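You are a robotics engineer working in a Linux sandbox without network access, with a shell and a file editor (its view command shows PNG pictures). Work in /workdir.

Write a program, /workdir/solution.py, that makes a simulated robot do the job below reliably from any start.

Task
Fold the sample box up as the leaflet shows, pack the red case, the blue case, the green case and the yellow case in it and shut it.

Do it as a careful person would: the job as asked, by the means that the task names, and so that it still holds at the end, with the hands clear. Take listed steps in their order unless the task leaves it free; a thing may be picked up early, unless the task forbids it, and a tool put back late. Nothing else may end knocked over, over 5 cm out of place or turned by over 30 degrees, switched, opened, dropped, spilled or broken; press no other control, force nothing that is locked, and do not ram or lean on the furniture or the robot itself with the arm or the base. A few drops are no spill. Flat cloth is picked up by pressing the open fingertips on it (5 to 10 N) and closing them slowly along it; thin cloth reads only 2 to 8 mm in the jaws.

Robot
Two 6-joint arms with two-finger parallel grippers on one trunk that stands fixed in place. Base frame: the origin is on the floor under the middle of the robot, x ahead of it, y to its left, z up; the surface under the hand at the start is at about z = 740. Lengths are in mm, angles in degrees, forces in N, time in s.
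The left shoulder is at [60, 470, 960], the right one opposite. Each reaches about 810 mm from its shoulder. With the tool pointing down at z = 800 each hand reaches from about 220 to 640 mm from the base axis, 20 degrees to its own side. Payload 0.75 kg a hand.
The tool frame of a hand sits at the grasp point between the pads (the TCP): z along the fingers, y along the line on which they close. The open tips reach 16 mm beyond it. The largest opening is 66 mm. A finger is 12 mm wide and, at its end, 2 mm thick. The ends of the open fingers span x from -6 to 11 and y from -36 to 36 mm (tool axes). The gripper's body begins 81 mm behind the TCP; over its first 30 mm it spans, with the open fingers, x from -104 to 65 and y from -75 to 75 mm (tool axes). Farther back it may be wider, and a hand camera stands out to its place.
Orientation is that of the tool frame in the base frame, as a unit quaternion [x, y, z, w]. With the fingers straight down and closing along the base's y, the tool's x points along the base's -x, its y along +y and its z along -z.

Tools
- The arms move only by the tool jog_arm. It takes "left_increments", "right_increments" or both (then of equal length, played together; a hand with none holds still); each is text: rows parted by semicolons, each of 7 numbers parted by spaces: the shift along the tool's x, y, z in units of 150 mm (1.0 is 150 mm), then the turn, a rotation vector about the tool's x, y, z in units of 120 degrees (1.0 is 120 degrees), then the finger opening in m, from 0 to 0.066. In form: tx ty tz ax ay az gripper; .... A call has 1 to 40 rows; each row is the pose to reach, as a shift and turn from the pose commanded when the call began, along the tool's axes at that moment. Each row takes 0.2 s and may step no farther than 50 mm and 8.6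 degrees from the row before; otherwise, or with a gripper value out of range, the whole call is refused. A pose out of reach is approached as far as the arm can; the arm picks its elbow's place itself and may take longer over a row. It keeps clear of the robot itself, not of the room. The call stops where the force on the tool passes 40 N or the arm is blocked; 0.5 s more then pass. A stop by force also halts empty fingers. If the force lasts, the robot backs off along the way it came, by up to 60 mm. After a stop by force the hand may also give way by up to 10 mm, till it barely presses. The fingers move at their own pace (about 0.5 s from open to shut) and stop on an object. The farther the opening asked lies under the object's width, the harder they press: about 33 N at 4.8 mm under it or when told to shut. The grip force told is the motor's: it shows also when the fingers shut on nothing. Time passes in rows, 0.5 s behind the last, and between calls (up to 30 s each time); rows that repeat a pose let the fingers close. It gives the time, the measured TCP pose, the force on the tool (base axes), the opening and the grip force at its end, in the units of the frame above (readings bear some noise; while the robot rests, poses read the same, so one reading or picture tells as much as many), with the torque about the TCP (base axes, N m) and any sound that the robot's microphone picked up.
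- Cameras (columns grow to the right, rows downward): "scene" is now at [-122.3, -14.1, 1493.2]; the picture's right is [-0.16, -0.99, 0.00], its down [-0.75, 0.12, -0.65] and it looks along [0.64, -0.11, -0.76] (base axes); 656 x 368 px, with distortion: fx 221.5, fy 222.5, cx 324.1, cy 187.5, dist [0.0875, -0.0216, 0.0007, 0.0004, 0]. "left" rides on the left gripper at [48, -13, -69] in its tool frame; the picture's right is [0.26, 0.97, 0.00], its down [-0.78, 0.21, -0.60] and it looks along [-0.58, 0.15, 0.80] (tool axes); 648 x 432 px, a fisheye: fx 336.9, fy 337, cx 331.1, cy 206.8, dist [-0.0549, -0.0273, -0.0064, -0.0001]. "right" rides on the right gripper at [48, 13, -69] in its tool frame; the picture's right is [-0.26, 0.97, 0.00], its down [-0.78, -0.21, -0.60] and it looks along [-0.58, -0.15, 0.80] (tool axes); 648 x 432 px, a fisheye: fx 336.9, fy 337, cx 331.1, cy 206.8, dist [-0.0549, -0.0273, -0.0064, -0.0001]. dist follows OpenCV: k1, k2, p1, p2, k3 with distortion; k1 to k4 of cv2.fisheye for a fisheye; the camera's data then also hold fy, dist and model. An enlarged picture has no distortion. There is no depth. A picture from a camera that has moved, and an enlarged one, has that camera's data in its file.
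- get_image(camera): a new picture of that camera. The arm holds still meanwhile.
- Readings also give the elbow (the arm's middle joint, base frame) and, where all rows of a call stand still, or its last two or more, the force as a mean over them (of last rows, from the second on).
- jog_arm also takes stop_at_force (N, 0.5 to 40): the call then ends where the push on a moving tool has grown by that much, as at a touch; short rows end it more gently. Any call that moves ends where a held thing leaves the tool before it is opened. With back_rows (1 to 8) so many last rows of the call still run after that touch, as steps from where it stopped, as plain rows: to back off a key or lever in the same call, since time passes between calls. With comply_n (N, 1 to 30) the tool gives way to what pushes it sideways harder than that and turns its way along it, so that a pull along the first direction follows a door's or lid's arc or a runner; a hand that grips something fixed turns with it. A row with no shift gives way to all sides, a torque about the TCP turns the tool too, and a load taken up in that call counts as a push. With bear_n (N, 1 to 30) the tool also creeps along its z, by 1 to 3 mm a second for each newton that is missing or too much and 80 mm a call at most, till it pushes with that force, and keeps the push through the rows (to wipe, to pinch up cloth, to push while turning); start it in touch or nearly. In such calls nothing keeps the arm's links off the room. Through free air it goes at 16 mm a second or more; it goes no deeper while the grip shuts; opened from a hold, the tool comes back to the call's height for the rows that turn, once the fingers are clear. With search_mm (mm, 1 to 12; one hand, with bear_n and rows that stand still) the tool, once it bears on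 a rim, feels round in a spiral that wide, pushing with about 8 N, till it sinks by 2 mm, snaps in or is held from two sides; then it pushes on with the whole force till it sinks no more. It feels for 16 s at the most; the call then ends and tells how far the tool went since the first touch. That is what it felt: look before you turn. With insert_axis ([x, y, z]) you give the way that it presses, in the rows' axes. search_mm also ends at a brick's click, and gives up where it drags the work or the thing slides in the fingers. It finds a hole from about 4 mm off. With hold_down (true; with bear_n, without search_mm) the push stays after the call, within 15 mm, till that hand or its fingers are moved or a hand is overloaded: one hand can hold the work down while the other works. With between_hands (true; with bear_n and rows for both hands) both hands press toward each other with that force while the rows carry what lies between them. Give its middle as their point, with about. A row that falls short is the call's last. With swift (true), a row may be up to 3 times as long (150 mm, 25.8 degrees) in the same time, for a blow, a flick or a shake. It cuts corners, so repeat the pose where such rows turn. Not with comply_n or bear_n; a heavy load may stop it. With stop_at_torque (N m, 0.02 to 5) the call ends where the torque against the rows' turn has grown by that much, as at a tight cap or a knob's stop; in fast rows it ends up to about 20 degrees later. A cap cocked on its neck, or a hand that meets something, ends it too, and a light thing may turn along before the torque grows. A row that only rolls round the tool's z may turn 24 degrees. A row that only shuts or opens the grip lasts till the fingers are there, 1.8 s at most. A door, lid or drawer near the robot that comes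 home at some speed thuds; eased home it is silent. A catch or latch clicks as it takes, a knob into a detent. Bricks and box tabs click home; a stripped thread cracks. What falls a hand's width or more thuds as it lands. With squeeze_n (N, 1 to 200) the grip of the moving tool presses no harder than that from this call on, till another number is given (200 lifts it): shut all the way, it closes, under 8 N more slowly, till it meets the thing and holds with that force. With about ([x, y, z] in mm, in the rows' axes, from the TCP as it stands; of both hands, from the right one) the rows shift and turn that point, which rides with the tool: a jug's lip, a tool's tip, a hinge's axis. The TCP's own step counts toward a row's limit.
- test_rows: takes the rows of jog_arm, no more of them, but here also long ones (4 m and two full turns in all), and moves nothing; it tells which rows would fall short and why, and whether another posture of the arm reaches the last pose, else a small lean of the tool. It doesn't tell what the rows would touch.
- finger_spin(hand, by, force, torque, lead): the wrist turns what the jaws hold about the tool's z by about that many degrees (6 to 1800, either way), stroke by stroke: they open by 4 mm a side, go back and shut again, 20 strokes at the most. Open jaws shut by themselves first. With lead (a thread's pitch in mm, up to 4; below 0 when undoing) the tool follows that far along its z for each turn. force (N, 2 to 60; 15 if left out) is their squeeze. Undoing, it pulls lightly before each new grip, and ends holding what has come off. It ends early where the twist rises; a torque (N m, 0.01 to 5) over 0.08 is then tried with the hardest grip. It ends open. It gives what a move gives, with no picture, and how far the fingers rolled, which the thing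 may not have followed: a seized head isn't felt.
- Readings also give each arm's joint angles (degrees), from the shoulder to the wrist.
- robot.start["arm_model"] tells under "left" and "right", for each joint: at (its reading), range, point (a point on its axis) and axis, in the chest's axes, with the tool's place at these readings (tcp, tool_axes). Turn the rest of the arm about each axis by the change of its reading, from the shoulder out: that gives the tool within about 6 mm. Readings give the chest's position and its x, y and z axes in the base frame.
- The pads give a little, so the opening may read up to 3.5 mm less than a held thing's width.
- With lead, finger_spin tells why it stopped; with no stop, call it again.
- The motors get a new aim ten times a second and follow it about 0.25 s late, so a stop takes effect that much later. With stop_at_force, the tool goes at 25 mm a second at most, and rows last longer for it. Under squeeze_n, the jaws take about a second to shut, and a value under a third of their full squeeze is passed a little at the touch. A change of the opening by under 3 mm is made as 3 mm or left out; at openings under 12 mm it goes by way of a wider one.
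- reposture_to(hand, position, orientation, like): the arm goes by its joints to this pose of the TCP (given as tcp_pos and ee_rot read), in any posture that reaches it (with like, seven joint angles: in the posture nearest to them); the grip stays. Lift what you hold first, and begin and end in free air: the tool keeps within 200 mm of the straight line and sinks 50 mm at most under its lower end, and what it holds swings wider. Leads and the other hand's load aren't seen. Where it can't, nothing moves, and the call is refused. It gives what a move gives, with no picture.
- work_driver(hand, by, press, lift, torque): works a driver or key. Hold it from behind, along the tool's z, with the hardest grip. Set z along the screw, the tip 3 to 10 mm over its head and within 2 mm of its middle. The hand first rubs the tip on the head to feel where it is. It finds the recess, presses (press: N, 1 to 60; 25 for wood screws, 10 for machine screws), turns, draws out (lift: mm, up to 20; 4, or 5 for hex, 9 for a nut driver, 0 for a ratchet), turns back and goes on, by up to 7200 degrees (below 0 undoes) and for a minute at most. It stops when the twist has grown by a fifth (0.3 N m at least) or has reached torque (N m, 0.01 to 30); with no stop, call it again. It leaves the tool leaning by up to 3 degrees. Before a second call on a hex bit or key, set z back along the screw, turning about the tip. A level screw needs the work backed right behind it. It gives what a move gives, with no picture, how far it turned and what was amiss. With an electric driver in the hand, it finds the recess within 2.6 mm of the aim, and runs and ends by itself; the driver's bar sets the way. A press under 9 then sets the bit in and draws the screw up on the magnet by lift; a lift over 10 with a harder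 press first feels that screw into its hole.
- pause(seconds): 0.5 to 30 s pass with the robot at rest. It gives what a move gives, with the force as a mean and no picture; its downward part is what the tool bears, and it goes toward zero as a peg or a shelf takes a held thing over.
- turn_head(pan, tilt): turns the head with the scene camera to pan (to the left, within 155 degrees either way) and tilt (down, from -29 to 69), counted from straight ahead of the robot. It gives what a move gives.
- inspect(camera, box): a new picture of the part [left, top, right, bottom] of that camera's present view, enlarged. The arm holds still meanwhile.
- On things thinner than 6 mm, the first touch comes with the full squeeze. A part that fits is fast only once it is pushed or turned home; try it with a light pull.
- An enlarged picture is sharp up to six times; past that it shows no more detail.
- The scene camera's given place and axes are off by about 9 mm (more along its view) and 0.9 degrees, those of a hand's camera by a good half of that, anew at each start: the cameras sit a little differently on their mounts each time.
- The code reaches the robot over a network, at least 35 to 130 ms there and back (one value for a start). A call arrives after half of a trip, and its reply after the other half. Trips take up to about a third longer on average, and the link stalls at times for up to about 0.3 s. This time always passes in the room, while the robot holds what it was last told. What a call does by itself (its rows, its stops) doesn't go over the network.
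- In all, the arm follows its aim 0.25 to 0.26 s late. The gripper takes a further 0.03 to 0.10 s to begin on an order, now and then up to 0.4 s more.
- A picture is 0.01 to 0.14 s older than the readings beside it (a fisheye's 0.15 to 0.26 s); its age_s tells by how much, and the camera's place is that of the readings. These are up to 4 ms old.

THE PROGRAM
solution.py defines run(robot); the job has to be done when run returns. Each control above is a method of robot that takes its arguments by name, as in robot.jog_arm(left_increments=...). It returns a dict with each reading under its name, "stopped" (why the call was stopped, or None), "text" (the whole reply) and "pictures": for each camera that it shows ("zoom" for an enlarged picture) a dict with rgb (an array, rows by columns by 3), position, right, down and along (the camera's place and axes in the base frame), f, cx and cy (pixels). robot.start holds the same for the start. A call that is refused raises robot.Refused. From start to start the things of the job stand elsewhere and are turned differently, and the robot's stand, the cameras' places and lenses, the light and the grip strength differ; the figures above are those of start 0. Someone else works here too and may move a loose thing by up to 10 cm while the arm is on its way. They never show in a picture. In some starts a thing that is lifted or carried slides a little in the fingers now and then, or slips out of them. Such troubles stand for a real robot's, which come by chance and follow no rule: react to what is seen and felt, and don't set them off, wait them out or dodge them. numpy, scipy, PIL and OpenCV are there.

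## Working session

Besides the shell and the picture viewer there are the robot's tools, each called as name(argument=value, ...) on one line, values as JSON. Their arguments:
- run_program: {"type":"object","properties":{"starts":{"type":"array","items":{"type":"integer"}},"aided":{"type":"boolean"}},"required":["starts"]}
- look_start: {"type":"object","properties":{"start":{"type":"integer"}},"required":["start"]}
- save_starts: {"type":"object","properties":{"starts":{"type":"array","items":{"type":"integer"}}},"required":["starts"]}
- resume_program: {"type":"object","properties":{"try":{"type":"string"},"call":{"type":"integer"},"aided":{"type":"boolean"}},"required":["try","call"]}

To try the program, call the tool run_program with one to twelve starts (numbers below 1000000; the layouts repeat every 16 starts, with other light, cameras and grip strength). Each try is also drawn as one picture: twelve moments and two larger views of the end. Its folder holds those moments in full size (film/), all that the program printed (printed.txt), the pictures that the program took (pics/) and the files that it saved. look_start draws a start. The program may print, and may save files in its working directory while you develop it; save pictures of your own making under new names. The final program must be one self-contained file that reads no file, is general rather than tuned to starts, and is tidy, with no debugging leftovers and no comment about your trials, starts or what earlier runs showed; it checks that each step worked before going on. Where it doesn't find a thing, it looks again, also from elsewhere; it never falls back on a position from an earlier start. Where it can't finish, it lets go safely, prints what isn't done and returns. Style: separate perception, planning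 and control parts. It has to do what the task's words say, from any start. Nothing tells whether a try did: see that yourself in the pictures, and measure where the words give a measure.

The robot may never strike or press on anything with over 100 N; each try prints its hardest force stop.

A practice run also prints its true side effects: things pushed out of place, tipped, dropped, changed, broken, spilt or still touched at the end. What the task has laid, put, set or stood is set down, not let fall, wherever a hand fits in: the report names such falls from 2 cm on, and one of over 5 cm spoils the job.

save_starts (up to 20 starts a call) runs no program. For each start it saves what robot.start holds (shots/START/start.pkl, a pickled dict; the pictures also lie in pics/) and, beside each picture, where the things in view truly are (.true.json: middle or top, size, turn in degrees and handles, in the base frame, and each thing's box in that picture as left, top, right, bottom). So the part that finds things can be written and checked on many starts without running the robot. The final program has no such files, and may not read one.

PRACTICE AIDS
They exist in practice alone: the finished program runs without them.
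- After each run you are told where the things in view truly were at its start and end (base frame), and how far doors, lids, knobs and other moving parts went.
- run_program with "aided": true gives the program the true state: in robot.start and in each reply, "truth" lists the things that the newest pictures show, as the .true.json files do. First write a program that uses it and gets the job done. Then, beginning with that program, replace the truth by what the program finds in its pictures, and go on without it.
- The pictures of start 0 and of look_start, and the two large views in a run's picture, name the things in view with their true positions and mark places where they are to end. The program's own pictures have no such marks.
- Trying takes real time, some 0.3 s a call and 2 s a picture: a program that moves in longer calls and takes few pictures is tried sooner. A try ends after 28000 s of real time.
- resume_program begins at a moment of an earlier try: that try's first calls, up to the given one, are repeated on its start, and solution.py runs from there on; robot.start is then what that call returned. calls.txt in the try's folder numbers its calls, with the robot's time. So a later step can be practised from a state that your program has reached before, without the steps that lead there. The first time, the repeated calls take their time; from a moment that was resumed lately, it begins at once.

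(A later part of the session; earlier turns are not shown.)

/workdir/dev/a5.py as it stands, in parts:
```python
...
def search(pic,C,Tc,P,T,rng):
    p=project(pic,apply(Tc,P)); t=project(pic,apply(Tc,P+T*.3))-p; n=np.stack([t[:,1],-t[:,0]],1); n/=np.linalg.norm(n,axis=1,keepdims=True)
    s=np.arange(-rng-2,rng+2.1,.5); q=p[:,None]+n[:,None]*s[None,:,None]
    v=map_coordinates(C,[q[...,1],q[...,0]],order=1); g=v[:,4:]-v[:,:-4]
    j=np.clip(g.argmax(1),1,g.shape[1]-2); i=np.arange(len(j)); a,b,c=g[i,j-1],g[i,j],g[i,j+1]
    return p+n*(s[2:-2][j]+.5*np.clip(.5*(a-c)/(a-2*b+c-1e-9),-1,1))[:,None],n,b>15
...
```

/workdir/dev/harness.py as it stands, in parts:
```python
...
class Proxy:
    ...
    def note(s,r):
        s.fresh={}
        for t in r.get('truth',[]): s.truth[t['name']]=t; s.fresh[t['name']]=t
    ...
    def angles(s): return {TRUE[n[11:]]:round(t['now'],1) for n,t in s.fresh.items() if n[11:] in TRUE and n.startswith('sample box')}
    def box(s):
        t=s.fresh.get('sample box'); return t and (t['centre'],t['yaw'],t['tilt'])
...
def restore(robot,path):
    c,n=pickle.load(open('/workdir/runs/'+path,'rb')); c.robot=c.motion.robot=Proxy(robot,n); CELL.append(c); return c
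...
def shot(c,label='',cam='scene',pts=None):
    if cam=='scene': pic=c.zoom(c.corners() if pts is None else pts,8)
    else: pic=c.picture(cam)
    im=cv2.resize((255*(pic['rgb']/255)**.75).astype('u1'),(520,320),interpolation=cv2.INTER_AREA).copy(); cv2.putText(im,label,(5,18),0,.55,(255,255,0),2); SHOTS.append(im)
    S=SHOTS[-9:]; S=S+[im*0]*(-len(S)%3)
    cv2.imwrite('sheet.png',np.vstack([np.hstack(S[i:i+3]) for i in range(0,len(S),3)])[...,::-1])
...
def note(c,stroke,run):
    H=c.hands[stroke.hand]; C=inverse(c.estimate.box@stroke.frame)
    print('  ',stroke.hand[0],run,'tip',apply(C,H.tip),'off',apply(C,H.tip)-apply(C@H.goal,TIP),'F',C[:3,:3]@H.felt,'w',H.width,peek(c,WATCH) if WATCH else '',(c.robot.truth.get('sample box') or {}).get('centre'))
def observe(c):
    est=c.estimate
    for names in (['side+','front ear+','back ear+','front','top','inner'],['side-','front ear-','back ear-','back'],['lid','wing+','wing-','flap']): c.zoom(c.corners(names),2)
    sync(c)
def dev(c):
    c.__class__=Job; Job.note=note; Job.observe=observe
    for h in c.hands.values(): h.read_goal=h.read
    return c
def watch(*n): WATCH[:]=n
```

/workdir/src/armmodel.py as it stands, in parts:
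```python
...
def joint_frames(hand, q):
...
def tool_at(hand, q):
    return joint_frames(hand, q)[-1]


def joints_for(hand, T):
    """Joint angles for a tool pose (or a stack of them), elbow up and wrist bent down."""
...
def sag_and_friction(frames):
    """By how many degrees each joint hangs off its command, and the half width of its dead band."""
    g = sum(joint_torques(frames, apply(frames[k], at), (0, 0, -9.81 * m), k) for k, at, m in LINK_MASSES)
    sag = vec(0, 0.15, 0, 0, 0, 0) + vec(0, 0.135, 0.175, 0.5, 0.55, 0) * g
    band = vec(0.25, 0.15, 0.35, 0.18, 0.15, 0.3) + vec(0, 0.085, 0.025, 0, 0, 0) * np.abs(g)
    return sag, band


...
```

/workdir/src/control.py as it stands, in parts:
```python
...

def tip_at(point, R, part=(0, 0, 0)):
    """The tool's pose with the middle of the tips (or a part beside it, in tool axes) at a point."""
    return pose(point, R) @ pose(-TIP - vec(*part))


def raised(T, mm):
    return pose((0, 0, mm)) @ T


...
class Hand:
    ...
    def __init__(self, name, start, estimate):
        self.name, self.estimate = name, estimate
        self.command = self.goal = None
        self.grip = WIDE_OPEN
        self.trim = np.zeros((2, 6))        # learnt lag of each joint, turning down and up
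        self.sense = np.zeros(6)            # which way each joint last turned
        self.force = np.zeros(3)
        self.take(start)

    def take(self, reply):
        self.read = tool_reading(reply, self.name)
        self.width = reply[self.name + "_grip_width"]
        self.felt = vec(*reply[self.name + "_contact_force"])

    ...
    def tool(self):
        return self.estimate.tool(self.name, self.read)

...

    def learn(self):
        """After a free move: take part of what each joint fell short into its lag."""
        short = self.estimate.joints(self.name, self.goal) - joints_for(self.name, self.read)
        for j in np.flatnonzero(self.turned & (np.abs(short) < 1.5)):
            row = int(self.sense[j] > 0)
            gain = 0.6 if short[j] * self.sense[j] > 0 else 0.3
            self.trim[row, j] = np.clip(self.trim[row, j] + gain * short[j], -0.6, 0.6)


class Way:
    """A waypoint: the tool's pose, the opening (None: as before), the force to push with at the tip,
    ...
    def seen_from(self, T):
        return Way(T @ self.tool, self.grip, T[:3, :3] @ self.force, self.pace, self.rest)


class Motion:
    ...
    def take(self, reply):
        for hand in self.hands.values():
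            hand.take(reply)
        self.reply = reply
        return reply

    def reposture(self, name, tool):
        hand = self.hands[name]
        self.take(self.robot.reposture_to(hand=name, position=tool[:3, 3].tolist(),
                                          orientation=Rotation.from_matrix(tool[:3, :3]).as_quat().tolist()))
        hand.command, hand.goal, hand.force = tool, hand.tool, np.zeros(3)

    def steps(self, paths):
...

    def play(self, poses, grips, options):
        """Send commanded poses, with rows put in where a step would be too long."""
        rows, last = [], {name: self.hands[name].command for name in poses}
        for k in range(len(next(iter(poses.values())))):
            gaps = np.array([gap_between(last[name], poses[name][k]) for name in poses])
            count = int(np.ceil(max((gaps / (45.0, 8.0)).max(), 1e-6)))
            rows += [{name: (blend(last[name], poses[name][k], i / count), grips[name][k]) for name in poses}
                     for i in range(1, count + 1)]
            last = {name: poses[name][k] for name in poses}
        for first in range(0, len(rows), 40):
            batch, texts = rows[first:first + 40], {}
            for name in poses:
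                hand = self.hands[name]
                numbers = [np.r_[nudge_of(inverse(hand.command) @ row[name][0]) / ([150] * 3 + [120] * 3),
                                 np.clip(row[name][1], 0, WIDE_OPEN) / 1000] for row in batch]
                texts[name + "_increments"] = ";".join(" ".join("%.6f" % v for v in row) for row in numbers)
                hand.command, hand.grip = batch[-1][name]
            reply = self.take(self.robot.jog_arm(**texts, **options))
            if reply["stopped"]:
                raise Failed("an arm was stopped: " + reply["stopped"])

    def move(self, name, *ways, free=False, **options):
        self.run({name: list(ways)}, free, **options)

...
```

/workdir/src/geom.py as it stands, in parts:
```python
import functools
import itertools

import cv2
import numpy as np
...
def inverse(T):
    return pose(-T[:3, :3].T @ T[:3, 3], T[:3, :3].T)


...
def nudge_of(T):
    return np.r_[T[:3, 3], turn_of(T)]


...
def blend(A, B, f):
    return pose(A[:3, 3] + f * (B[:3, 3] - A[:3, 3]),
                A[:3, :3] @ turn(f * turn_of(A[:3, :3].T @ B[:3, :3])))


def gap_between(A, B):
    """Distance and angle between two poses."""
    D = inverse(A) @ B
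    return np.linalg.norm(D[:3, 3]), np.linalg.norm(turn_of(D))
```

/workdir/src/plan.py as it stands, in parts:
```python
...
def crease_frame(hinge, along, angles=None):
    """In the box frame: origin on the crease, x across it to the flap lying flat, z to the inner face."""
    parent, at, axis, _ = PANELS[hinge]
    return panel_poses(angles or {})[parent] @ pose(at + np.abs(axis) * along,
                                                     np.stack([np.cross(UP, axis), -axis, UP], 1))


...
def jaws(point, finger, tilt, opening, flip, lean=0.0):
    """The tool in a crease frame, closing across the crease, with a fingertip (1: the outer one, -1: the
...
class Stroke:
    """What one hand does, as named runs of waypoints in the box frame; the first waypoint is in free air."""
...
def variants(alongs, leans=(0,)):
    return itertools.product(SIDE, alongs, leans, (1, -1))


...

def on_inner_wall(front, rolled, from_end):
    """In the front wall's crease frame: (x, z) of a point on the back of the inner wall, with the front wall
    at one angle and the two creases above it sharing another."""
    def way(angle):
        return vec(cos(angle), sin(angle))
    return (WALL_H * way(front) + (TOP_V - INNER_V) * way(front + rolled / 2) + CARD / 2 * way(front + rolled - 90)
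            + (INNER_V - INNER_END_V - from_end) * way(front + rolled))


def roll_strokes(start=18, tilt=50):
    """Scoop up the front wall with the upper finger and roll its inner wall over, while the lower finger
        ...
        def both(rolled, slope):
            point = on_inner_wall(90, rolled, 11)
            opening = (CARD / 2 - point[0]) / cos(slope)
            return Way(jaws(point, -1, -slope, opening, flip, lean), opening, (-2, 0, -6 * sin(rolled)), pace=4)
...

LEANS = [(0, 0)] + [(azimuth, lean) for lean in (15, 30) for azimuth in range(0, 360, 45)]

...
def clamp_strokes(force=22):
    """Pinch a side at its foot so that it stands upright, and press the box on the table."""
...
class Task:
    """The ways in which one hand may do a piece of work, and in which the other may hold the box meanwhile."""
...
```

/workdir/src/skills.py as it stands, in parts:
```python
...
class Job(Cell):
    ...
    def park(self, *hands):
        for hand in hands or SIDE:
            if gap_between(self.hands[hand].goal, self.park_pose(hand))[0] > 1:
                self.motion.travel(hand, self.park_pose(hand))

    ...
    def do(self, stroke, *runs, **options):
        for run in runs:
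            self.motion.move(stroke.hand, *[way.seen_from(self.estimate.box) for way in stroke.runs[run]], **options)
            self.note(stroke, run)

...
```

resume_program(try="035_start10", call=367, aided=true)

```text
start 10: the program ran to its end; ended at 534 s after 6 calls; force stops 0; side effects: flat box is still touched; flat box left side is still touched; picture: runs/036_start10/film.png
truly, at the start (base frame, mm): sample box middle [357.0, -25.0, 741.0], turned -8.0 degrees; red case middle [339.0, -344.0, 749.0], turned -161.0 degrees; sample box inside top [357.0, -24.0, 743.0], turned -8.0 degrees; blue case middle [377.0, -268.0, 749.0], turned 156.0 degrees; green case middle [276.0, 315.0, 749.0], turned 180.0 degrees; yellow case middle [474.0, 343.0, 749.0], turned -114.0 degrees; sample box inner wall middle [337.0, -174.0, 741.0], turned to 0.0 degrees (shut 90.0, open 0.0); sample box wall top middle [340.0, -149.0, 741.0], turned to -0.0 degrees (shut 90.0, open 0.0); sample box front wall middle [343.0, -124.0, 741.0], turned to -0.0 degrees (shut 90.0, open 0.0); sample box right front ear middle [456.0, -141.0, 741.0], turned to -0.0 degrees (shut 90.0, open 0.0); sample box lid middle [383.0, 166.0, 741.0], turned to 0.0 degrees (shut 90.0, open 0.0); sample box left front ear middle [230.0, -111.0, 741.0], turned to -0.0 degrees (shut 90.0, open 0.0); sample box right side middle [470.0, -41.0, 741.0], turned to 0.0 degrees (shut 90.0, open 0.0); sample box lid flap middle [395.0, 255.0, 741.0], turned to 0.0 degrees (shut 90.0, open 0.0); sample box left lid wing middle [280.0, 183.0, 741.0], turned to 0.0 degrees (shut 90.0, open 0.0); sample box back wall middle [370.0, 73.0, 741.0], turned to -0.0 degrees (shut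 90.0, open 0.0)
truly, at the end (base frame, mm): sample box middle [371.0, 3.0, 742.0], turned -14.0 degrees; red case middle [339.0, -344.0, 749.0], turned -161.0 degrees; sample box inside top [372.0, 5.0, 743.0], turned -14.0 degrees; blue case middle [377.0, -268.0, 749.0], turned 156.0 degrees; green case middle [276.0, 315.0, 749.0], turned 180.0 degrees; yellow case middle [474.0, 343.0, 749.0], turned -114.0 degrees; sample box inner wall middle [346.0, -96.0, 804.0], turned to 50.3 degrees (shut 90.0, open 0.0); sample box left back ear middle [327.0, 95.0, 763.0], turned to 80.2 degrees (shut 90.0, open 0.0); sample box left side middle [283.0, 26.0, 764.0], turned to 92.0 degrees (shut 90.0, open 0.0); sample box wall top middle [345.0, -100.0, 780.0], turned to 4.4 degrees (shut 90.0, open 0.0); sample box front wall middle [349.0, -84.0, 759.0], turned to 51.4 degrees (shut 90.0, open 0.0); sample box right front ear middle [418.0, -88.0, 768.0], turned to 81.1 degrees (shut 90.0, open 0.0); sample box left front ear middle [293.0, -52.0, 763.0], turned to 90.1 degrees (shut 90.0, open 0.0); sample box back wall middle [396.0, 100.0, 742.0], turned to 0.1 degrees (shut 90.0, open 0.0); sample box right side middle [464.0, -20.0, 764.0], turned to 80.2 degrees (shut 90.0, open 0.0); sample box left lid wing middle [318.0, 219.0, 742.0], turned to 0.1 degrees (shut 90.0, open 0.0)
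truly, parts that move: sample box inner wall turns from 90 (shut) to 0 (open) degrees: 0 at the start, 0 to 91.4 on the way, 50.3 at the end; sample box wall top turns from 90 (shut) to 0 (open) degrees: -0 at the start, -0 to 17 on the way, 4.4 at the end; sample box front wall turns from 90 (shut) to 0 (open) degrees: -0 at the start, -0.3 to 90.6 on the way, 51.4 at the end; sample box right front ear turns from 90 (shut) to 0 (open) degrees: -0 at the start, -0 to 94.5 on the way, 81.1 at the end; sample box lid turns from 90 (shut) to 0 (open) degrees: 0 at the start, 0 to 0 on the way, -0 at the end; sample box left front ear turns from 90 (shut) to 0 (open) degrees: -0 at the start, -0 to 90.1 on the way, 90.1 at the end; sample box right side turns from 90 (shut) to 0 (open) degrees: 0 at the start, 0 to 80.3 on the way, 80.2 at the end; sample box lid flap turns from 90 (shut) to 0 (open) degrees: 0 at the start, 0 to 0 on the way, 0 at the end
```

```bash
cd /workdir; cat $(ls -d runs/*/ | tail -1)out.txt
```

```text
time_s: 530.0
left_tcp_pos: [292.1, 66.9, 757.3]
left_ee_rot: [-0.591, 0.797, -0.061, -0.109]
left_contact_force: [-0.9, -0.4, 3.3]
left_moment: [-0.05, -0.11, 0.03]
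left_grip_width: 2.2
left_grasp_force: 15.4
left_joint angles: [54.8, 36.8, 0.0, 98.5, 19.9, 39.0, 112.9]
left_elbow: [191.0, 283.9, 1164.1]
right_tcp_pos: [357.4, -65.1, 785.5]
right_ee_rot: [0.121, 0.962, 0.242, 0.03]
right_contact_force: [-0.5, -0.9, 2.4]
right_moment: [0.06, 0.06, 0.07]
right_grip_width: 40.8
right_grasp_force: 1.0
right_joint angles: [48.8, 32.6, 0.0, 104.4, 36.4, 21.3, 31.4]
right_elbow: [199.1, -311.0, 1181.0]
right joints allow a turn about the tool's z of: [140.0, -200.0]
chest position: [-0.1, -0.1, 960.3]
chest axes: [[1.0, 0.0, 0.0001], [0.0, 1.0, 0.0], [-0.0001, 0.0, 1.0]]
head pan, tilt: [0.0, 55.0]
stopped in row 3 (right hand): the held thing left the tool; the commanded pose is now the measured one
['stopped', 'text', 'time_s', 'left_tcp_pos', 'left_ee_rot', 'left_contact_force', 'left_moment', 'left_grip_width', 'left_grasp_force', 'left_joint angles', 'left_elbow', 'right_tcp_pos', 'right_ee_rot', 'right_contact_force', 'right_moment', 'right_grip_width', 'right_grasp_force', 'right_joint angles', 'right_elbow', "right joints allow a turn about the tool's z of", 'chest position', 'chest axes', 'head pan, tilt', 'stopped in row 3 (right hand)', 'truth', 'pictures']
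pause [ 0.2  0.2  0.2 -0.  -0.1 -0. ] [-0.1  0.3 -0.1] [-0.7 -0.1  1.6] 40.8 [ 0.   0.5 -0.7]
every row is in reach
right hand would fall short: row 1 (row 1: joint 5 at its end (1 is at the shoulder); short by 285.0 mm and 0.0 degrees; no clear posture reaches the last pose from here)
right hand would fall short: row 1 (row 1: joint 2 at its end (1 is at the shoulder); short by 245.0 mm and 0.0 degrees; no clear posture reaches the last pose from here)
zero [0.3 0.  0.  0.  0.2 0.2] [-0.3  0.1  0. ] [0.4 0.3 1.7] 44.0 [-0.6  0.4 -0.2]
back [  1.5   0.2 -55.2   0.1   0.5  -0.5] [ -7.8 -24.8  48.7] [ 1.2  1.4 -0.4] 43.8 [-0.2  0.5  1.1]
read-cmd [ 0.16  0.85 -0.45  0.85  0.02 -1.2 ] sag [ 0.    0.97  0.51 -0.06  0.11  0.  ] band [0.25 0.67 0.42 0.18 0.15 0.3 ] moved [ -1.88 -10.36   5.43  -5.01   4.85   4.03] [[-0.28  0.05 -0.07  0.04 -0.01 -0.03]
 [ 0.07  0.07  0.15 -0.01  0.01 -0.08]]
CHECKPOINT end call 373
```

```bash
cd /workdir; python - <<'E'
s=open('src/control.py').read()
a=s.index('    def play(self, poses, grips, options):'); b=s.index('    def move(self, name')
s=s[:a]+'''    def play(self, poses, grips, options, carrying=False):
        """Send commanded poses, with rows put in where a step would be too long. Card that slips from
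        between the fingers ends a call and slackens both arms; the rest is then sent again."""
        todo = [{name: (poses[name][k], grips[name][k]) for name in poses} for k in range(len(next(iter(poses.values()))))]
        while todo:
            rows, last = [], {name: self.hands[name].command for name in poses}
            for step in todo:
                gaps = np.array([gap_between(last[name], step[name][0]) for name in poses])
                count = int(np.ceil(max((gaps / (45.0, 8.0)).max(), 1e-6)))
                rows += [{name: (blend(last[name], step[name][0], i / count), step[name][1]) for name in poses}
                         for i in range(1, count + 1)]
                last = {name: step[name][0] for name in poses}
            batch, texts = rows[:40], {}
            for name in poses:
                hand = self.hands[name]
                numbers = [np.r_[nudge_of(inverse(hand.command) @ row[name][0]) / ([150] * 3 + [120] * 3),
                                 np.clip(row[name][1], 0, WIDE_OPEN) / 1000] for row in batch]
                texts[name + "_increments"] = ";".join(" ".join("%.6f" % v for v in row) for row in numbers)
                hand.command, hand.grip = batch[-1][name]
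            stopped = self.take(self.robot.jog_arm(**texts, **options))["stopped"]
            todo = rows[40:]
            if stopped:
                pressing = {n: h.command for n, h in self.hands.items() if n not in poses and h.force.any()}
                for hand in self.hands.values():
                    hand.slacken()
                if carrying or "left the tool" not in stopped:
                    for hand in self.hands.values():
                        hand.goal, hand.force = hand.tool, np.zeros(3)
                    raise Stopped(stopped)
                print("   (", stopped, ")")
                for name, command in pressing.items():
                    self.play({name: [command]}, {name: [self.hands[name].grip]}, {})
                row = re.search(r"row (\\d+)", stopped)
                todo = rows[min(int(row.group(1)) if row else len(batch), len(rows) - 1):]

'''+s[b:]
s=s.replace('''    def learn(self):''','''    def slacken(self):
        """After a stop the arm is told to stay where it is."""
        q = joints_for(self.name, self.read)
        self.command = tool_at(self.name, q - sag_and_friction(joint_frames(self.name, q))[0])
        self.synced = False

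    def learn(self):''')
s=s.replace('''        hand.command, hand.goal, hand.force = tool, hand.tool, np.zeros(3)''','''        hand.command, hand.goal, hand.force, hand.synced = tool, hand.tool, np.zeros(3), True''')
s=s.replace('''        self.command = self.goal = None
''','''        self.command = self.goal = None
        self.synced = False                 # whether the command is known exactly
''')
s=s.replace('''def tip_at(''','''class Stopped(Failed):
    """The robot ended a move by itself."""


def tip_at(''',1)
open('src/control.py','w').write(s)
s=open('src/geom.py').read().replace('import itertools\n','import itertools\nimport re\n'); open('src/geom.py','w').write(s)
s=open('src/plan.py').read()
s=s.replace("point = on_inner_wall(90, rolled, 11)","point = on_inner_wall(90, rolled, 12 + rolled / 30)")
open('src/plan.py','w').write(s)
s=open('dev/harness.py').read().replace("h.read_goal=h.read\n","h.read_goal=h.read; h.synced=getattr(h,'synced',True)\n"); open('dev/harness.py','w').write(s)
E
cat > solution.py <<'E'
import sys; sys.path.insert(0,'/workdir/dev')
from harness import *
@guarded
def run(robot):
    c=dev(restore(robot,'035_start10/cp_aim.pkl')); m=c.motion
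    roll=Task(roll_strokes(),clamp_strokes())
    watch('front','top','inner','side+','side-')
    w=min((s for s in roll.workers if s.hand=='right'),key=lambda s:gap_between(c.estimate.box@s.first.tool,c.hands['right'].goal)[1])
    h=min((s for s in roll.holders if s.hand=='left'),key=lambda s:sum(gap_between(c.estimate.box@s.runs['press'][0].tool,c.hands['left'].goal)))
    c.do(w,'fold',squeeze_n=200)
    for run in ('roll','shut','leave'):
        for k,way in enumerate(w.runs[run]):
            m.move(w.hand,way.seen_from(c.estimate.box)); snd=[l for l in m.reply['text'].split('\n') if 'sound' in l.lower() or 'click' in l]
            note(c,w,run+str(k)); 
            if snd: print(snd)
            if (run,k) in (('roll',3),('roll',5),('roll',7),('shut',0)): shot(c,run+str(k))
    c.park(w.hand); c.do(h,'leave'); c.park(); c.observe(); shot(c,'end')
E
```

```text
(no output)
```

resume_program(try="035_start10", call=347, aided=true)

```text
start 10: the program ran to its end; ended at 549 s after 37 calls; force stops 0; side effects: none; picture: runs/037_start10/film.png
truly, at the start (base frame, mm): sample box middle [357.0, -25.0, 741.0], turned -8.0 degrees; red case middle [339.0, -344.0, 749.0], turned -161.0 degrees; sample box inside top [357.0, -24.0, 743.0], turned -8.0 degrees; blue case middle [377.0, -268.0, 749.0], turned 156.0 degrees; green case middle [276.0, 315.0, 749.0], turned 180.0 degrees; yellow case middle [474.0, 343.0, 749.0], turned -114.0 degrees; sample box inner wall middle [337.0, -174.0, 741.0], turned to 0.0 degrees (shut 90.0, open 0.0); sample box wall top middle [340.0, -149.0, 741.0], turned to -0.0 degrees (shut 90.0, open 0.0); sample box front wall middle [343.0, -124.0, 741.0], turned to -0.0 degrees (shut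 90.0, open 0.0); sample box right front ear middle [456.0, -141.0, 741.0], turned to -0.0 degrees (shut 90.0, open 0.0); sample box lid middle [383.0, 166.0, 741.0], turned to 0.0 degrees (shut 90.0, open 0.0); sample box left front ear middle [230.0, -111.0, 741.0], turned to -0.0 degrees (shut 90.0, open 0.0); sample box right side middle [470.0, -41.0, 741.0], turned to 0.0 degrees (shut 90.0, open 0.0); sample box lid flap middle [395.0, 255.0, 741.0], turned to 0.0 degrees (shut 90.0, open 0.0); sample box left lid wing middle [280.0, 183.0, 741.0], turned to 0.0 degrees (shut 90.0, open 0.0); sample box back wall middle [370.0, 73.0, 741.0], turned to -0.0 degrees (shut 90.0, open 0.0)
truly, at the end (base frame, mm): sample box middle [376.0, 1.0, 741.0], turned -14.0 degrees; red case middle [339.0, -344.0, 749.0], turned -161.0 degrees; sample box inside top [376.0, 3.0, 743.0], turned -14.0 degrees; blue case middle [377.0, -268.0, 749.0], turned 156.0 degrees; green case middle [276.0, 315.0, 749.0], turned 180.0 degrees; yellow case middle [474.0, 343.0, 749.0], turned -114.0 degrees; sample box left lid wing middle [322.0, 217.0, 742.0], turned to 0.1 degrees (shut 90.0, open 0.0); sample box lid flap middle [444.0, 276.0, 742.0], turned to 0.0 degrees (shut 90.0, open 0.0); sample box lid middle [422.0, 189.0, 742.0], turned to -0.0 degrees (shut 90.0, open 0.0); sample box wall top middle [350.0, -102.0, 780.0], turned to 13.8 degrees (shut 90.0, open 0.0); sample box inner wall middle [353.0, -88.0, 798.0], turned to 70.0 degrees (shut 90.0, open 0.0); sample box left back ear middle [326.0, 93.0, 767.0], turned to 80.2 degrees (shut 90.0, open 0.0); sample box front wall middle [354.0, -87.0, 759.0], turned to 51.4 degrees (shut 90.0, open 0.0); sample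 box back wall middle [399.0, 97.0, 742.0], turned to 0.0 degrees (shut 90.0, open 0.0); sample box right front ear middle [422.0, -91.0, 768.0], turned to 80.8 degrees (shut 90.0, open 0.0); sample box right lid wing middle [524.0, 166.0, 742.0], turned to 0.2 degrees (shut 90.0, open 0.0)
truly, parts that move: sample box inner wall turns from 90 (shut) to 0 (open) degrees: 0 at the start, 0 to 125.7 on the way, 70 at the end; sample box wall top turns from 90 (shut) to 0 (open) degrees: -0 at the start, -0 to 34.2 on the way, 13.8 at the end; sample box front wall turns from 90 (shut) to 0 (open) degrees: -0 at the start, -0.3 to 90.6 on the way, 51.4 at the end; sample box right front ear turns from 90 (shut) to 0 (open) degrees: -0 at the start, -0 to 93.4 on the way, 80.8 at the end; sample box lid turns from 90 (shut) to 0 (open) degrees: 0 at the start, -0.2 to 0 on the way, -0 at the end; sample box left front ear turns from 90 (shut) to 0 (open) degrees: -0 at the start, -0 to 90.1 on the way, 80.6 at the end; sample box right side turns from 90 (shut) to 0 (open) degrees: 0 at the start, 0 to 86.6 on the way, 80.6 at the end; sample box lid flap turns from 90 (shut) to 0 (open) degrees: 0 at the start, 0 to 0 on the way, 0 at the end
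```

```bash
cd /workdir; cat $(ls -d runs/*/ | tail -1)out.txt
```

```text
   r fold tip [-10.3   1.6  60.8] off [-2.9  1.6  4.9] F [ 3.4 -0.7  3.7] w 45.6 {'front': 90.4, 'top': 9.6, 'inner': 29.2, 'side+': 74.9, 'side-': 92.0} [371.0, 3.0, 741.0]
   r roll0 tip [-15.3   1.6  52.3] off [-2.5  1.6  3.1] F [ 1.4 -0.1  7.3] w 43.8 {'front': 90.5, 'top': 14.4, 'inner': 40.5, 'side+': 75.8, 'side-': 92.0} [371.0, 3.0, 741.0]
   r roll1 tip [-15.9   1.5  50.1] off [-1.4  1.5  6. ] F [ 3.3 -1.2  5.4] w 43.4 {'front': 90.6, 'top': 14.9, 'inner': 48.4, 'side+': 76.3, 'side-': 92.0} [371.0, 3.0, 741.0]
   r roll2 tip [-17.8   1.8  40.3] off [-2.6  1.8  1.2] F [2.1 0.5 6. ] w 40.8 {'front': 90.5, 'top': 15.4, 'inner': 73.3, 'side+': 78.1, 'side-': 92.0} [371.0, 3.0, 741.0]
   r roll3 tip [-17.1   2.1  37.2] off [-2.1  2.1  2.6] F [2.8 0.7 8.7] w 36.2 {'front': 90.6, 'top': 13.7, 'inner': 88.0, 'side+': 79.5, 'side-': 92.0} [371.0, 3.0, 741.0]
   r roll4 tip [-16.9   2.   33.9] off [-3.1  2.   3.4] F [5.3 1.4 8.6] w 33.6 {'front': 89.8, 'top': 11.4, 'inner': 101.4, 'side+': 80.9, 'side-': 92.0} [371.0, 3.0, 741.0]
   r roll5 tip [-15.9   2.1  32.2] off [-4.   2.1  5.4] F [ 5.3 -0.  10. ] w 28.8 {'front': 90.4, 'top': 13.5, 'inner': 109.0, 'side+': 82.3, 'side-': 92.0} [371.0, 3.0, 741.0]
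   r roll6 tip [-13.4   2.1  30.4] off [-4.   2.1  6.7] F [ 5.4  0.3 10.9] w 23.6 {'front': 89.9, 'top': 17.6, 'inner': 116.5, 'side+': 83.9, 'side-': 92.0} [371.0, 3.0, 741.0]
   r roll7 tip [-11.3   2.2  29.2] off [-4.9  2.2  7.6] F [ 5.1 -1.4 10.3] w 19.2 {'front': 89.7, 'top': 24.8, 'inner': 120.4, 'side+': 85.1, 'side-': 92.0} [371.0, 4.0, 741.0]
   r shut0 tip [-9.   2.2 28.4] off [-5.7  2.2  7.8] F [ 4.  -0.2 10.8] w 13.6 {'front': 90.5, 'top': 34.0, 'inner': 125.6, 'side+': 86.6, 'side-': 92.0} [371.0, 4.0, 741.0]
   r leave0 tip [-10.1   1.1  25.3] off [-6.8  1.1  4.7] F [-1.6  1.1  2.1] w 30.8 {'front': 88.5, 'top': 24.3, 'inner': 118.0, 'side+': 86.5, 'side-': 92.0} [371.0, 3.0, 741.0]
   r leave1 tip [-2.8  2.7 65.7] off [0.6 2.7 0. ] F [ 0.4  0.1 -1.4] w 30.4 {'front': 51.9, 'top': 13.8, 'inner': 70.7, 'side+': 80.6, 'side-': 92.0} [371.0, 3.0, 741.0]
   l leave tip [ 2.7  0.4 54.1] off [0.8 0.4 0.2] F [-0.1  0.2 -1.4] w 20.2 {'front': 51.4, 'top': 13.8, 'inner': 70.0, 'side+': None, 'side-': 81.5} [376.0, 1.0, 741.0]
sync  157 350 [379.2   2.5 -13.8] ([376.0, 1.0, 741.0], -14.0, 0) front:51 top:14 inner:70 side+:81 fe+:81 be+:80 side-:82 fe-:81 be-:80
CHECKPOINT end call 384
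```

```bash
cd /workdir; python - <<'E'
s=open('src/plan.py').read()
a=s.index('def on_inner_wall('); b=s.index('LEANS = [')
s=s[:a]+'''def on_inner_wall(front, top, inner, from_end):
    """In the front wall's crease frame: (x, z) of a point on the back of the inner wall at these angles."""
    def way(angle):
        return vec(cos(angle), sin(angle))
    return (WALL_H * way(front) + (TOP_V - INNER_V) * way(front + top) + CARD / 2 * way(front + top + inner - 90)
            + (INNER_V - INNER_END_V - from_end) * way(front + top + inner))


def roll_strokes(start=16, tilt=50):
    """Scoop up the front wall with the upper finger and roll its inner wall over, while the lower finger
    backs it from outside; the jaws end shut on the foot of both."""
    ramp = vec(sin(tilt - 24), cos(tilt - 24))
    for hand, along, lean, flip in variants((0,), (0, 15, -15)):
        def upper(point, opening, push=0.0):
            return Way(jaws(point, -1, -tilt, opening, flip, lean), opening, (-push, 0, 0), pace=6)

        def both(point, slope, push):
            opening = (CARD / 2 - point[0]) / cos(slope)
            return Way(jaws(point, -1, -slope, opening, flip, lean), opening, (0, 0, -push), pace=4)
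        end = on_inner_wall(0, 1, start, 0)
        scoop = [upper(on_inner_wall(*angles, 0) - grip * ramp, 0, 1.5) for angles, grip in
                 (((0, 1, start), end[1] - 1), ((6, 5, 22), 13), ((14, 10, 28), 15), ((30, 10, 30), 16))]
        rise = [upper(on_inner_wall(front, 10, 29, 13), opening, 1.5)
                for front, opening in ((45, 0), (62, 15), (78, 32), (90, 46))]
        roll = [both(on_inner_wall(90, 15, inner, 11), slope, 6)
                for inner, slope in ((45, 50), (60, 44), (75, 37), (90, 30), (105, 22), (118, 14))]
        roll += [both((-26, 16), 7, 10), both((-26, 6), 2, 5)]
        home = jaws((-8, 6), -1, -2, 9.5, flip, lean)
        yield Stroke(hand, crease_frame("front", along), cost=abs(lean),
                     hover=[upper((end[0] + 8, 11), 0)],
                     fold=[upper((end[0] + 8, 1.5), 0)] + scoop + rise, roll=roll,
                     shut=[Way(home, 3, (0, 0, -3), pace=2, rest=3)],
                     leave=[Way(home, 30, rest=1), Way(raised(home, 55), pace=12)])


'''+s[b:]
open('src/plan.py','w').write(s)
E
sed -i "s/(('roll',3),('roll',5),('roll',7),('shut',0))/(('roll',5),('roll',7),('shut',0))/" solution.py
```

```text
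(no output)
```

resume_program(try="035_start10", call=347, aided=true)

```text
start 10: the program ran to its end; ended at 547 s after 36 calls; force stops 0; side effects: flat box is still touched; flat box front is still touched; flat box inner is still touched; flat box left side is still touched; picture: runs/038_start10/film.png
truly, at the start (base frame, mm): sample box middle [357.0, -25.0, 741.0], turned -8.0 degrees; red case middle [339.0, -344.0, 749.0], turned -161.0 degrees; sample box inside top [357.0, -24.0, 743.0], turned -8.0 degrees; blue case middle [377.0, -268.0, 749.0], turned 156.0 degrees; green case middle [276.0, 315.0, 749.0], turned 180.0 degrees; yellow case middle [474.0, 343.0, 749.0], turned -114.0 degrees; sample box inner wall middle [337.0, -174.0, 741.0], turned to 0.0 degrees (shut 90.0, open 0.0); sample box wall top middle [340.0, -149.0, 741.0], turned to -0.0 degrees (shut 90.0, open 0.0); sample box front wall middle [343.0, -124.0, 741.0], turned to -0.0 degrees (shut 90.0, open 0.0); sample box right front ear middle [456.0, -141.0, 741.0], turned to -0.0 degrees (shut 90.0, open 0.0); sample box lid middle [383.0, 166.0, 741.0], turned to 0.0 degrees (shut 90.0, open 0.0); sample box left front ear middle [230.0, -111.0, 741.0], turned to -0.0 degrees (shut 90.0, open 0.0); sample box right side middle [470.0, -41.0, 741.0], turned to 0.0 degrees (shut 90.0, open 0.0); sample box lid flap middle [395.0, 255.0, 741.0], turned to 0.0 degrees (shut 90.0, open 0.0); sample box left lid wing middle [280.0, 183.0, 741.0], turned to 0.0 degrees (shut 90.0, open 0.0); sample box back wall middle [370.0, 73.0, 741.0], turned to -0.0 degrees (shut 90.0, open 0.0)
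truly, at the end (base frame, mm): sample box middle [348.0, -27.0, 764.0], turned -22.0 degrees; red case middle [339.0, -344.0, 749.0], turned -161.0 degrees; sample box inside top [349.0, -25.0, 765.0], turned -22.0 degrees; blue case middle [377.0, -268.0, 749.0], turned 156.0 degrees; green case middle [276.0, 315.0, 749.0], turned 180.0 degrees; yellow case middle [474.0, 343.0, 749.0], turned -114.0 degrees; sample box front wall middle [317.0, -93.0, 799.0], turned to 89.1 degrees (shut 90.0, open 0.0); sample box inner wall middle [322.0, -79.0, 806.0], turned to 130.4 degrees (shut 90.0, open 0.0); sample box wall top middle [317.0, -87.0, 824.0], turned to 18.9 degrees (shut 90.0, open 0.0); sample box left back ear middle [317.0, 72.0, 766.0], turned to 80.6 degrees (shut 90.0, open 0.0); sample box left side middle [264.0, 12.0, 777.0], turned to 91.3 degrees (shut 90.0, open 0.0); sample box left front ear middle [261.0, -66.0, 791.0], turned to 89.6 degrees (shut 90.0, open 0.0); sample box right side middle [432.0, -58.0, 796.0], turned to 89.2 degrees (shut 90.0, open 0.0); sample box back wall middle [387.0, 63.0, 752.0], turned to 8.0 degrees (shut 90.0, open 0.0); sample box left lid wing middle [328.0, 192.0, 743.0], turned to 3.2 degrees (shut 90.0, open 0.0); sample box right back ear middle [439.0, 22.0, 781.0], turned to 79.8 degrees (shut 90.0, open 0.0)
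truly, parts that move: sample box inner wall turns from 90 (shut) to 0 (open) degrees: 0 at the start, 0 to 130.4 on the way, 130.4 at the end; sample box wall top turns from 90 (shut) to 0 (open) degrees: -0 at the start, -0 to 26.8 on the way, 18.9 at the end; sample box front wall turns from 90 (shut) to 0 (open) degrees: -0 at the start, -0 to 90.7 on the way, 89.1 at the end; sample box right front ear turns from 90 (shut) to 0 (open) degrees: -0 at the start, -0 to 93 on the way, 89.5 at the end; sample box lid turns from 90 (shut) to 0 (open) degrees: 0 at the start, -0.2 to 0 on the way, -0.1 at the end; sample box left front ear turns from 90 (shut) to 0 (open) degrees: -0 at the start, -0 to 90.1 on the way, 89.6 at the end; sample box right side turns from 90 (shut) to 0 (open) degrees: 0 at the start, 0 to 89.2 on the way, 89.2 at the end; sample box lid flap turns from 90 (shut) to 0 (open) degrees: 0 at the start, 0 to 0 on the way, 0 at the end
```

```bash
cd /workdir; cat $(ls -d runs/*/ | tail -1)out.txt
```

```text
   r fold tip [-5.7  1.8 61.1] off [-2.   1.8  3.5] F [ 3.2 -0.7  3.3] w 45.6 {'front': 88.9, 'top': 8.9, 'inner': 27.4, 'side+': 74.7, 'side-': 92.0} [371.0, 3.0, 741.0]
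   r roll0 tip [-13.    1.9  51.2] off [0.3 1.9 0.4] F [ 2.2 -0.3  7.5] w 46.2 {'front': 90.6, 'top': 13.8, 'inner': 40.2, 'side+': 75.8, 'side-': 92.0} [371.0, 3.0, 741.0]
   r roll1 tip [-14.3   1.6  48.4] off [0.7 1.6 3.3] F [4.2 0.3 5.9] w 45.8 {'front': 90.7, 'top': 14.7, 'inner': 49.4, 'side+': 76.4, 'side-': 92.0} [371.0, 3.0, 741.0]
   r roll2 tip [-16.4   1.8  39.8] off [-0.7  1.8 -0.3] F [2.  0.2 6.1] w 43.4 {'front': 89.9, 'top': 15.1, 'inner': 73.5, 'side+': 78.0, 'side-': 92.0} [371.0, 3.0, 741.0]
   r roll3 tip [-17.4   2.1  38.1] off [-2.1  2.1  2.9] F [ 1.7 -0.5  9.6] w 38.4 {'front': 90.6, 'top': 13.7, 'inner': 84.7, 'side+': 79.0, 'side-': 92.0} [371.0, 3.0, 741.0]
   ( stopped in row 4 (right hand): the held thing left the tool; the commanded pose is now the measured one )
   ( stopped in row 1 (right hand): the held thing left the tool; the commanded pose is now the measured one )
   r roll4 tip [-15.5   2.3  31.8] off [-1.5  2.3  0.8] F [0.3 0.9 6. ] w 32.2 {'front': 89.9, 'top': 11.5, 'inner': 106.9, 'side+': 81.9, 'side-': 92.0} [371.0, 3.0, 741.0]
   ( stopped in row 4 (right hand): the held thing left the tool; the commanded pose is now the measured one )
   r roll5 tip [-13.7   2.2  28.2] off [-1.7  2.2  0.2] F [-0.1  1.3  6.8] w 27.8 {'front': 90.0, 'top': 12.4, 'inner': 119.1, 'side+': 84.0, 'side-': 92.0} [371.0, 3.0, 741.0]
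   ( stopped in row 4 (right hand): the held thing left the tool; the commanded pose is now the measured one )
   r roll6 tip [-11.6   0.3  12.1] off [ 0.7  0.3 -2.2] F [-1.9  2.1  3.9] w 28.0 {'front': 90.4, 'top': 25.8, 'inner': 126.2, 'side+': 86.4, 'side-': 92.0} [370.0, 2.0, 741.0]
   r roll7 tip [-12.3  -2.5   2. ] off [ 0.  -2.5 -3.5] F [-1.  -0.4  2.1] w 27.8 {'front': 90.2, 'top': 23.2, 'inner': 126.6, 'side+': 86.6, 'side-': 92.0} [370.0, 2.0, 741.0]
   r shut0 tip [-6.2 -6.8  1. ] off [-2.9 -6.8 -4.9] F [-10.4  -1.   -3.3] w 22.4 {'front': 90.3, 'top': 26.7, 'inner': 128.5, 'side+': 87.0, 'side-': 92.0} [367.0, -2.0, 742.0]
   r leave0 tip [-4.7 -6.2  2. ] off [-1.4 -6.2 -3.8] F [-7.3 -1.7 -2.8] w 31.2 {'front': 89.9, 'top': 22.0, 'inner': 127.7, 'side+': 87.1, 'side-': 92.0} [366.0, -3.0, 742.0]
   r leave1 tip [  0.4 -13.9  34.9] off [  3.6 -13.9 -25.9] F [-10.7  -2.9 -17.3] w 33.6 {'front': 86.8, 'top': 14.7, 'inner': 120.7, 'side+': 87.3, 'side-': 91.8} [359.0, -14.0, 761.0]
Traceback (most recent call last):
  File "/workdir/dev/harness.py", line 44, in run
    try: f(robot)
         ~^^^^^^^
  File "solution.py", line 17, in run
    c.park(w.hand); c.do(h,'leave'); c.park(); c.observe(); shot(c,'end')
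    ~~~~~~^^^^^^^^
  File "/workdir/src/skills.py", line 15, in park
    self.motion.travel(hand, self.park_pose(hand))
    ~~~~~~~~~~~~~~~~~~^^^^^^^^^^^^^^^^^^^^^^^^^^^^
  File "/workdir/src/control.py", line 212, in travel
    self.move(name, *self.path_to(name, tool, grip, height), free=True)
    ~~~~~~~~~^^^^^^^^^^^^^^^^^^^^^^^^^^^^^^^^^^^^^^^^^^^^^^^^^^^^^^^^^^
  File "/workdir/src/control.py", line 188, in move
    self.run({name: list(ways)}, free, **options)
    ~~~~~~~~^^^^^^^^^^^^^^^^^^^^^^^^^^^^^^^^^^^^^
  File "/workdir/src/control.py", line 147, in run
    self.play(poses, grips, options)
    ~~~~~~~~~^^^^^^^^^^^^^^^^^^^^^^^
  File "/workdir/src/control.py", line 180, in play
    raise Stopped(stopped)
control.Stopped: stopped in row 4 (right hand): the arm was blocked; the commanded pose is now the measured one

CHECKPOINT end call 383
```

```bash
cd /workdir; python - <<'E'
s=open('src/plan.py').read()
a=s.index('        def both(point, slope, push):'); b=s.index('        end = on_inner_wall(0, 1, start, 0)')
s=s[:a]+'''        def both(top, inner, radius, slope, slack):
            point = on_inner_wall(90, top, inner, INNER_V - INNER_END_V - radius)
            opening = (CARD / 2 + slack - point[0]) / cos(slope)
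            push = ry(-90 - top - inner) @ (0, 0, 200 / (radius + 6))
            return Way(jaws(point, -1, -slope, opening, flip, lean), opening, push * (inner < 50, 0, 1), pace=3)
'''+s[b:]
a=s.index('        rise = [upper('); b=s.index('        yield Stroke(hand, crease_frame("front"')
s=s[:a]+'''        rise = [upper(on_inner_wall(front, 10, 28, from_end), opening, 2.5)
                for front, from_end, opening in ((45, 14, 0), (60, 20, 0), (74, 27, 10), (86, 30, 20))]
        roll = [both(*state) for state in ((12, 28, 12, 50, 4), (28, 28, 12, 48, 4), (45, 28, 12, 42, 3), (62, 28, 13, 35, 3),
                                           (78, 30, 15, 28, 2), (80, 45, 20, 20, 1), (82, 60, 25, 12, 0), (85, 75, 28, 6, 0))]
        home = jaws((-8, 15), -1, -2, 9.5, flip, lean)
'''+s[b:]
s=s.replace("leave=[Way(home, 30, rest=1), Way(raised(home, 55), pace=12)])","leave=[Way(home, 40, rest=1), Way(raised(home, 50), pace=12)])")
open('src/plan.py','w').write(s)
s=open('src/control.py').read()
a=s.index('                pressing = {n:'); b=s.index('    def move(self, name')
s=s[:a]+'''                if carrying or "left the tool" not in stopped:
                    for hand in self.hands.values():
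                        hand.slacken()
                    raise Stopped(stopped)
                print("   (", stopped, ")")
                done = re.search(r"row (\\d+)", stopped)
                done = int(done.group(1)) if done else len(batch)
                for name in sorted(SIDE, key=lambda n: n in poses):
                    self.command(name, rows[done - 1][name][0] if name in poses else self.hands[name].command)
                todo = rows[done:]

'''+s[b:]
s=s.replace('''    def reposture(self, name, tool):
        hand = self.hands[name]
        self.take(self.robot.reposture_to(hand=name, position=tool[:3, 3].tolist(),
                                          orientation=Rotation.from_matrix(tool[:3, :3]).as_quat().tolist()))
        hand.command, hand.goal, hand.force, hand.synced = tool, hand.tool, np.zeros(3), True
''','''    def command(self, name, tool):
        """Command a pose outright."""
        self.take(self.robot.reposture_to(hand=name, position=tool[:3, 3].tolist(),
                                          orientation=Rotation.from_matrix(tool[:3, :3]).as_quat().tolist()))
        self.hands[name].command, self.hands[name].synced = tool, True
        print("     cmd", name, self.reply["stopped"], self.reply["time_s"], self.hands[name].felt, nudge_of(inverse(tool) @ self.hands[name].read))

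    def reposture(self, name, tool):
        self.command(name, tool)
        self.hands[name].goal, self.hands[name].force = self.hands[name].tool, np.zeros(3)
''')
s=s.replace("        self.synced = False\n\n    def learn","        self.goal, self.force, self.synced = self.tool, np.zeros(3), False\n\n    def learn")
open('src/control.py','w').write(s)
E
sed -i "s/(('roll',5),('roll',7),('shut',0))/(('roll',3),('roll',6),('shut',0))/" solution.py
```

```text
(no output)
```

resume_program(try="035_start10", call=347, aided=true)

```text
start 10: the program ran to its end; ended at 550 s after 38 calls; force stops 0; side effects: none; picture: runs/039_start10/film.png
truly, at the start (base frame, mm): sample box middle [357.0, -25.0, 741.0], turned -8.0 degrees; red case middle [339.0, -344.0, 749.0], turned -161.0 degrees; sample box inside top [357.0, -24.0, 743.0], turned -8.0 degrees; blue case middle [377.0, -268.0, 749.0], turned 156.0 degrees; green case middle [276.0, 315.0, 749.0], turned 180.0 degrees; yellow case middle [474.0, 343.0, 749.0], turned -114.0 degrees; sample box inner wall middle [337.0, -174.0, 741.0], turned to 0.0 degrees (shut 90.0, open 0.0); sample box wall top middle [340.0, -149.0, 741.0], turned to -0.0 degrees (shut 90.0, open 0.0); sample box front wall middle [343.0, -124.0, 741.0], turned to -0.0 degrees (shut 90.0, open 0.0); sample box right front ear middle [456.0, -141.0, 741.0], turned to -0.0 degrees (shut 90.0, open 0.0); sample box lid middle [383.0, 166.0, 741.0], turned to 0.0 degrees (shut 90.0, open 0.0); sample box left front ear middle [230.0, -111.0, 741.0], turned to -0.0 degrees (shut 90.0, open 0.0); sample box right side middle [470.0, -41.0, 741.0], turned to 0.0 degrees (shut 90.0, open 0.0); sample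 box lid flap middle [395.0, 255.0, 741.0], turned to 0.0 degrees (shut 90.0, open 0.0); sample box left lid wing middle [280.0, 183.0, 741.0], turned to 0.0 degrees (shut 90.0, open 0.0); sample box back wall middle [370.0, 73.0, 741.0], turned to -0.0 degrees (shut 90.0, open 0.0)
truly, at the end (base frame, mm): sample box middle [375.0, 1.0, 741.0], turned -14.0 degrees; red case middle [339.0, -344.0, 749.0], turned -161.0 degrees; sample box inside top [375.0, 3.0, 743.0], turned -14.0 degrees; blue case middle [377.0, -268.0, 749.0], turned 156.0 degrees; green case middle [276.0, 315.0, 749.0], turned 180.0 degrees; yellow case middle [474.0, 343.0, 749.0], turned -114.0 degrees; sample box left lid wing middle [322.0, 217.0, 742.0], turned to 0.1 degrees (shut 90.0, open 0.0); sample box lid flap middle [445.0, 275.0, 741.0], turned to 0.0 degrees (shut 90.0, open 0.0); sample box lid middle [422.0, 188.0, 742.0], turned to -0.1 degrees (shut 90.0, open 0.0); sample box wall top middle [349.0, -100.0, 780.0], turned to 54.8 degrees (shut 90.0, open 0.0); sample box left back ear middle [326.0, 93.0, 767.0], turned to 80.2 degrees (shut 90.0, open 0.0); sample box inner wall middle [353.0, -83.0, 798.0], turned to 32.4 degrees (shut 90.0, open 0.0); sample box front wall middle [352.0, -87.0, 759.0], turned to 50.8 degrees (shut 90.0, open 0.0); sample box back wall middle [399.0, 97.0, 742.0], turned to 0.0 degrees (shut 90.0, open 0.0); sample box right lid wing middle [524.0, 165.0, 742.0], turned to 0.2 degrees (shut 90.0, open 0.0); sample box left front ear middle [291.0, -58.0, 768.0], turned to 80.5 degrees (shut 90.0, open 0.0)
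truly, parts that move: sample box inner wall turns from 90 (shut) to 0 (open) degrees: 0 at the start, 0 to 61.9 on the way, 32.4 at the end; sample box wall top turns from 90 (shut) to 0 (open) degrees: -0 at the start, -0 to 96.7 on the way, 54.8 at the end; sample box front wall turns from 90 (shut) to 0 (open) degrees: -0 at the start, -0 to 90.9 on the way, 50.8 at the end; sample box right front ear turns from 90 (shut) to 0 (open) degrees: -0 at the start, -0 to 100.6 on the way, 80.8 at the end; sample box lid turns from 90 (shut) to 0 (open) degrees: 0 at the start, -0.2 to 0 on the way, -0.1 at the end; sample box left front ear turns from 90 (shut) to 0 (open) degrees: -0 at the start, -0 to 96.5 on the way, 80.5 at the end; sample box right side turns from 90 (shut) to 0 (open) degrees: 0 at the start, 0 to 90 on the way, 80.6 at the end; sample box lid flap turns from 90 (shut) to 0 (open) degrees: 0 at the start, 0 to 0 on the way, 0 at the end
```

```bash
cd /workdir; cat $(ls -d runs/*/ | tail -1)out.txt
```

```text
   r fold tip [ 1.4  0.7 57.4] off [-1.8  0.7  2.6] F [ 3.9 -0.6  2.9] w 19.6 {'front': 85.8, 'top': 7.5, 'inner': 24.0, 'side+': 74.7, 'side-': 92.0} [371.0, 3.0, 741.0]
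   r roll0 tip [-3.8  0.6 55.9] off [-2.5  0.6  2.1] F [3.9 0.  4.3] w 19.6 {'front': 90.6, 'top': 8.1, 'inner': 24.0, 'side+': 74.7, 'side-': 92.0} [371.0, 3.0, 741.0]
   r roll1 tip [-5.   0.6 51.7] off [-1.5  0.6  2.7] F [ 5.5 -0.6  8.5] w 26.8 {'front': 90.7, 'top': 13.1, 'inner': 31.7, 'side+': 75.2, 'side-': 92.0} [371.0, 3.0, 741.0]
   r roll2 tip [-8.6  0.7 48.1] off [-2.9  0.7  2.5] F [ 3.  -0.1 11.9] w 27.6 {'front': 90.8, 'top': 24.4, 'inner': 39.0, 'side+': 76.8, 'side-': 92.0} [371.0, 3.0, 741.0]
   r roll3 tip [-9.9  0.8 45.9] off [-2.7  0.8  4.4] F [ 0.2 -0.  12.5] w 27.6 {'front': 90.8, 'top': 37.4, 'inner': 39.2, 'side+': 78.9, 'side-': 92.0} [371.0, 3.0, 741.0]
   r roll4 tip [-11.    1.1  40. ] off [-2.1  1.1  3.3] F [ 0.8 -0.1 10.3] w 27.4 {'front': 90.8, 'top': 59.4, 'inner': 39.3, 'side+': 85.2, 'side-': 92.0} [371.0, 3.0, 741.0]
   r roll5 tip [-10.4   2.2  34.3] off [0.3 2.2 3.2] F [ 0.8 -3.   9.7] w 27.2 {'front': 88.1, 'top': 77.6, 'inner': 43.8, 'side+': 87.6, 'side-': 91.8} [371.0, 3.0, 741.0]
   r roll6 tip [-11.7   1.7  24.9] off [-0.9  1.7  0.3] F [1.8 0.1 4.3] w 23.2 {'front': 87.4, 'top': 87.8, 'inner': 56.4, 'side+': 89.3, 'side-': 91.7} [371.0, 3.0, 741.0]
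   ( stopped in row 4 (right hand): the held thing left the tool; the commanded pose is now the measured one )
     cmd left None 532.9 [ 1.2  1.2 17.4] [  6.2 -10.2 -11.2   1.7   1.5  -0.2]
     cmd right None 533.7 [-0.2 -2.7  6. ] [-1.9 -4.3  1.5  0.4  0.2  0.2]
   r roll7 tip [-10.2   1.9  22.1] off [-2.1  1.9  3.3] F [2.7 0.5 6. ] w 18.6 {'front': 88.5, 'top': 96.7, 'inner': 59.4, 'side+': 89.9, 'side-': 91.7} [371.0, 4.0, 741.0]
   r shut0 tip [-9.6  2.2 22.2] off [-6.4  2.2  7.4] F [ 1.2 -0.4  9.6] w 16.8 {'front': 88.6, 'top': 96.6, 'inner': 61.9, 'side+': 90.0, 'side-': 91.7} [371.0, 4.0, 741.0]
   r leave0 tip [-6.9  0.7 16.6] off [-3.6  0.7  1.8] F [ 0.9 -1.   2.6] w 40.0 {'front': 88.2, 'top': 94.2, 'inner': 54.8, 'side+': 89.6, 'side-': 91.7} [371.0, 4.0, 741.0]
   r leave1 tip [-4.1 -2.7 64.5] off [-0.8 -2.7 -0.3] F [ 0.1 -0.2 -1. ] w 39.8 {'front': 51.3, 'top': 54.9, 'inner': 32.4, 'side+': 80.7, 'side-': 92.0} [371.0, 3.0, 741.0]
   l leave tip [ 2.7 -0.1 54.7] off [ 0.7 -0.1  0.8] F [ 0.4  0.1 -1.2] w 20.2 {'front': 50.8, 'top': 54.8, 'inner': 32.4, 'side+': 80.6, 'side-': 81.5} [375.0, 1.0, 741.0]
sync  140 335 [378.2   2.1 -14.1] ([375.0, 1.0, 741.0], -14.0, 0) front:51 top:55 inner:32 side+:81 fe+:81 be+:80 side-:82 fe-:80 be-:80
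CHECKPOINT end call 385
```

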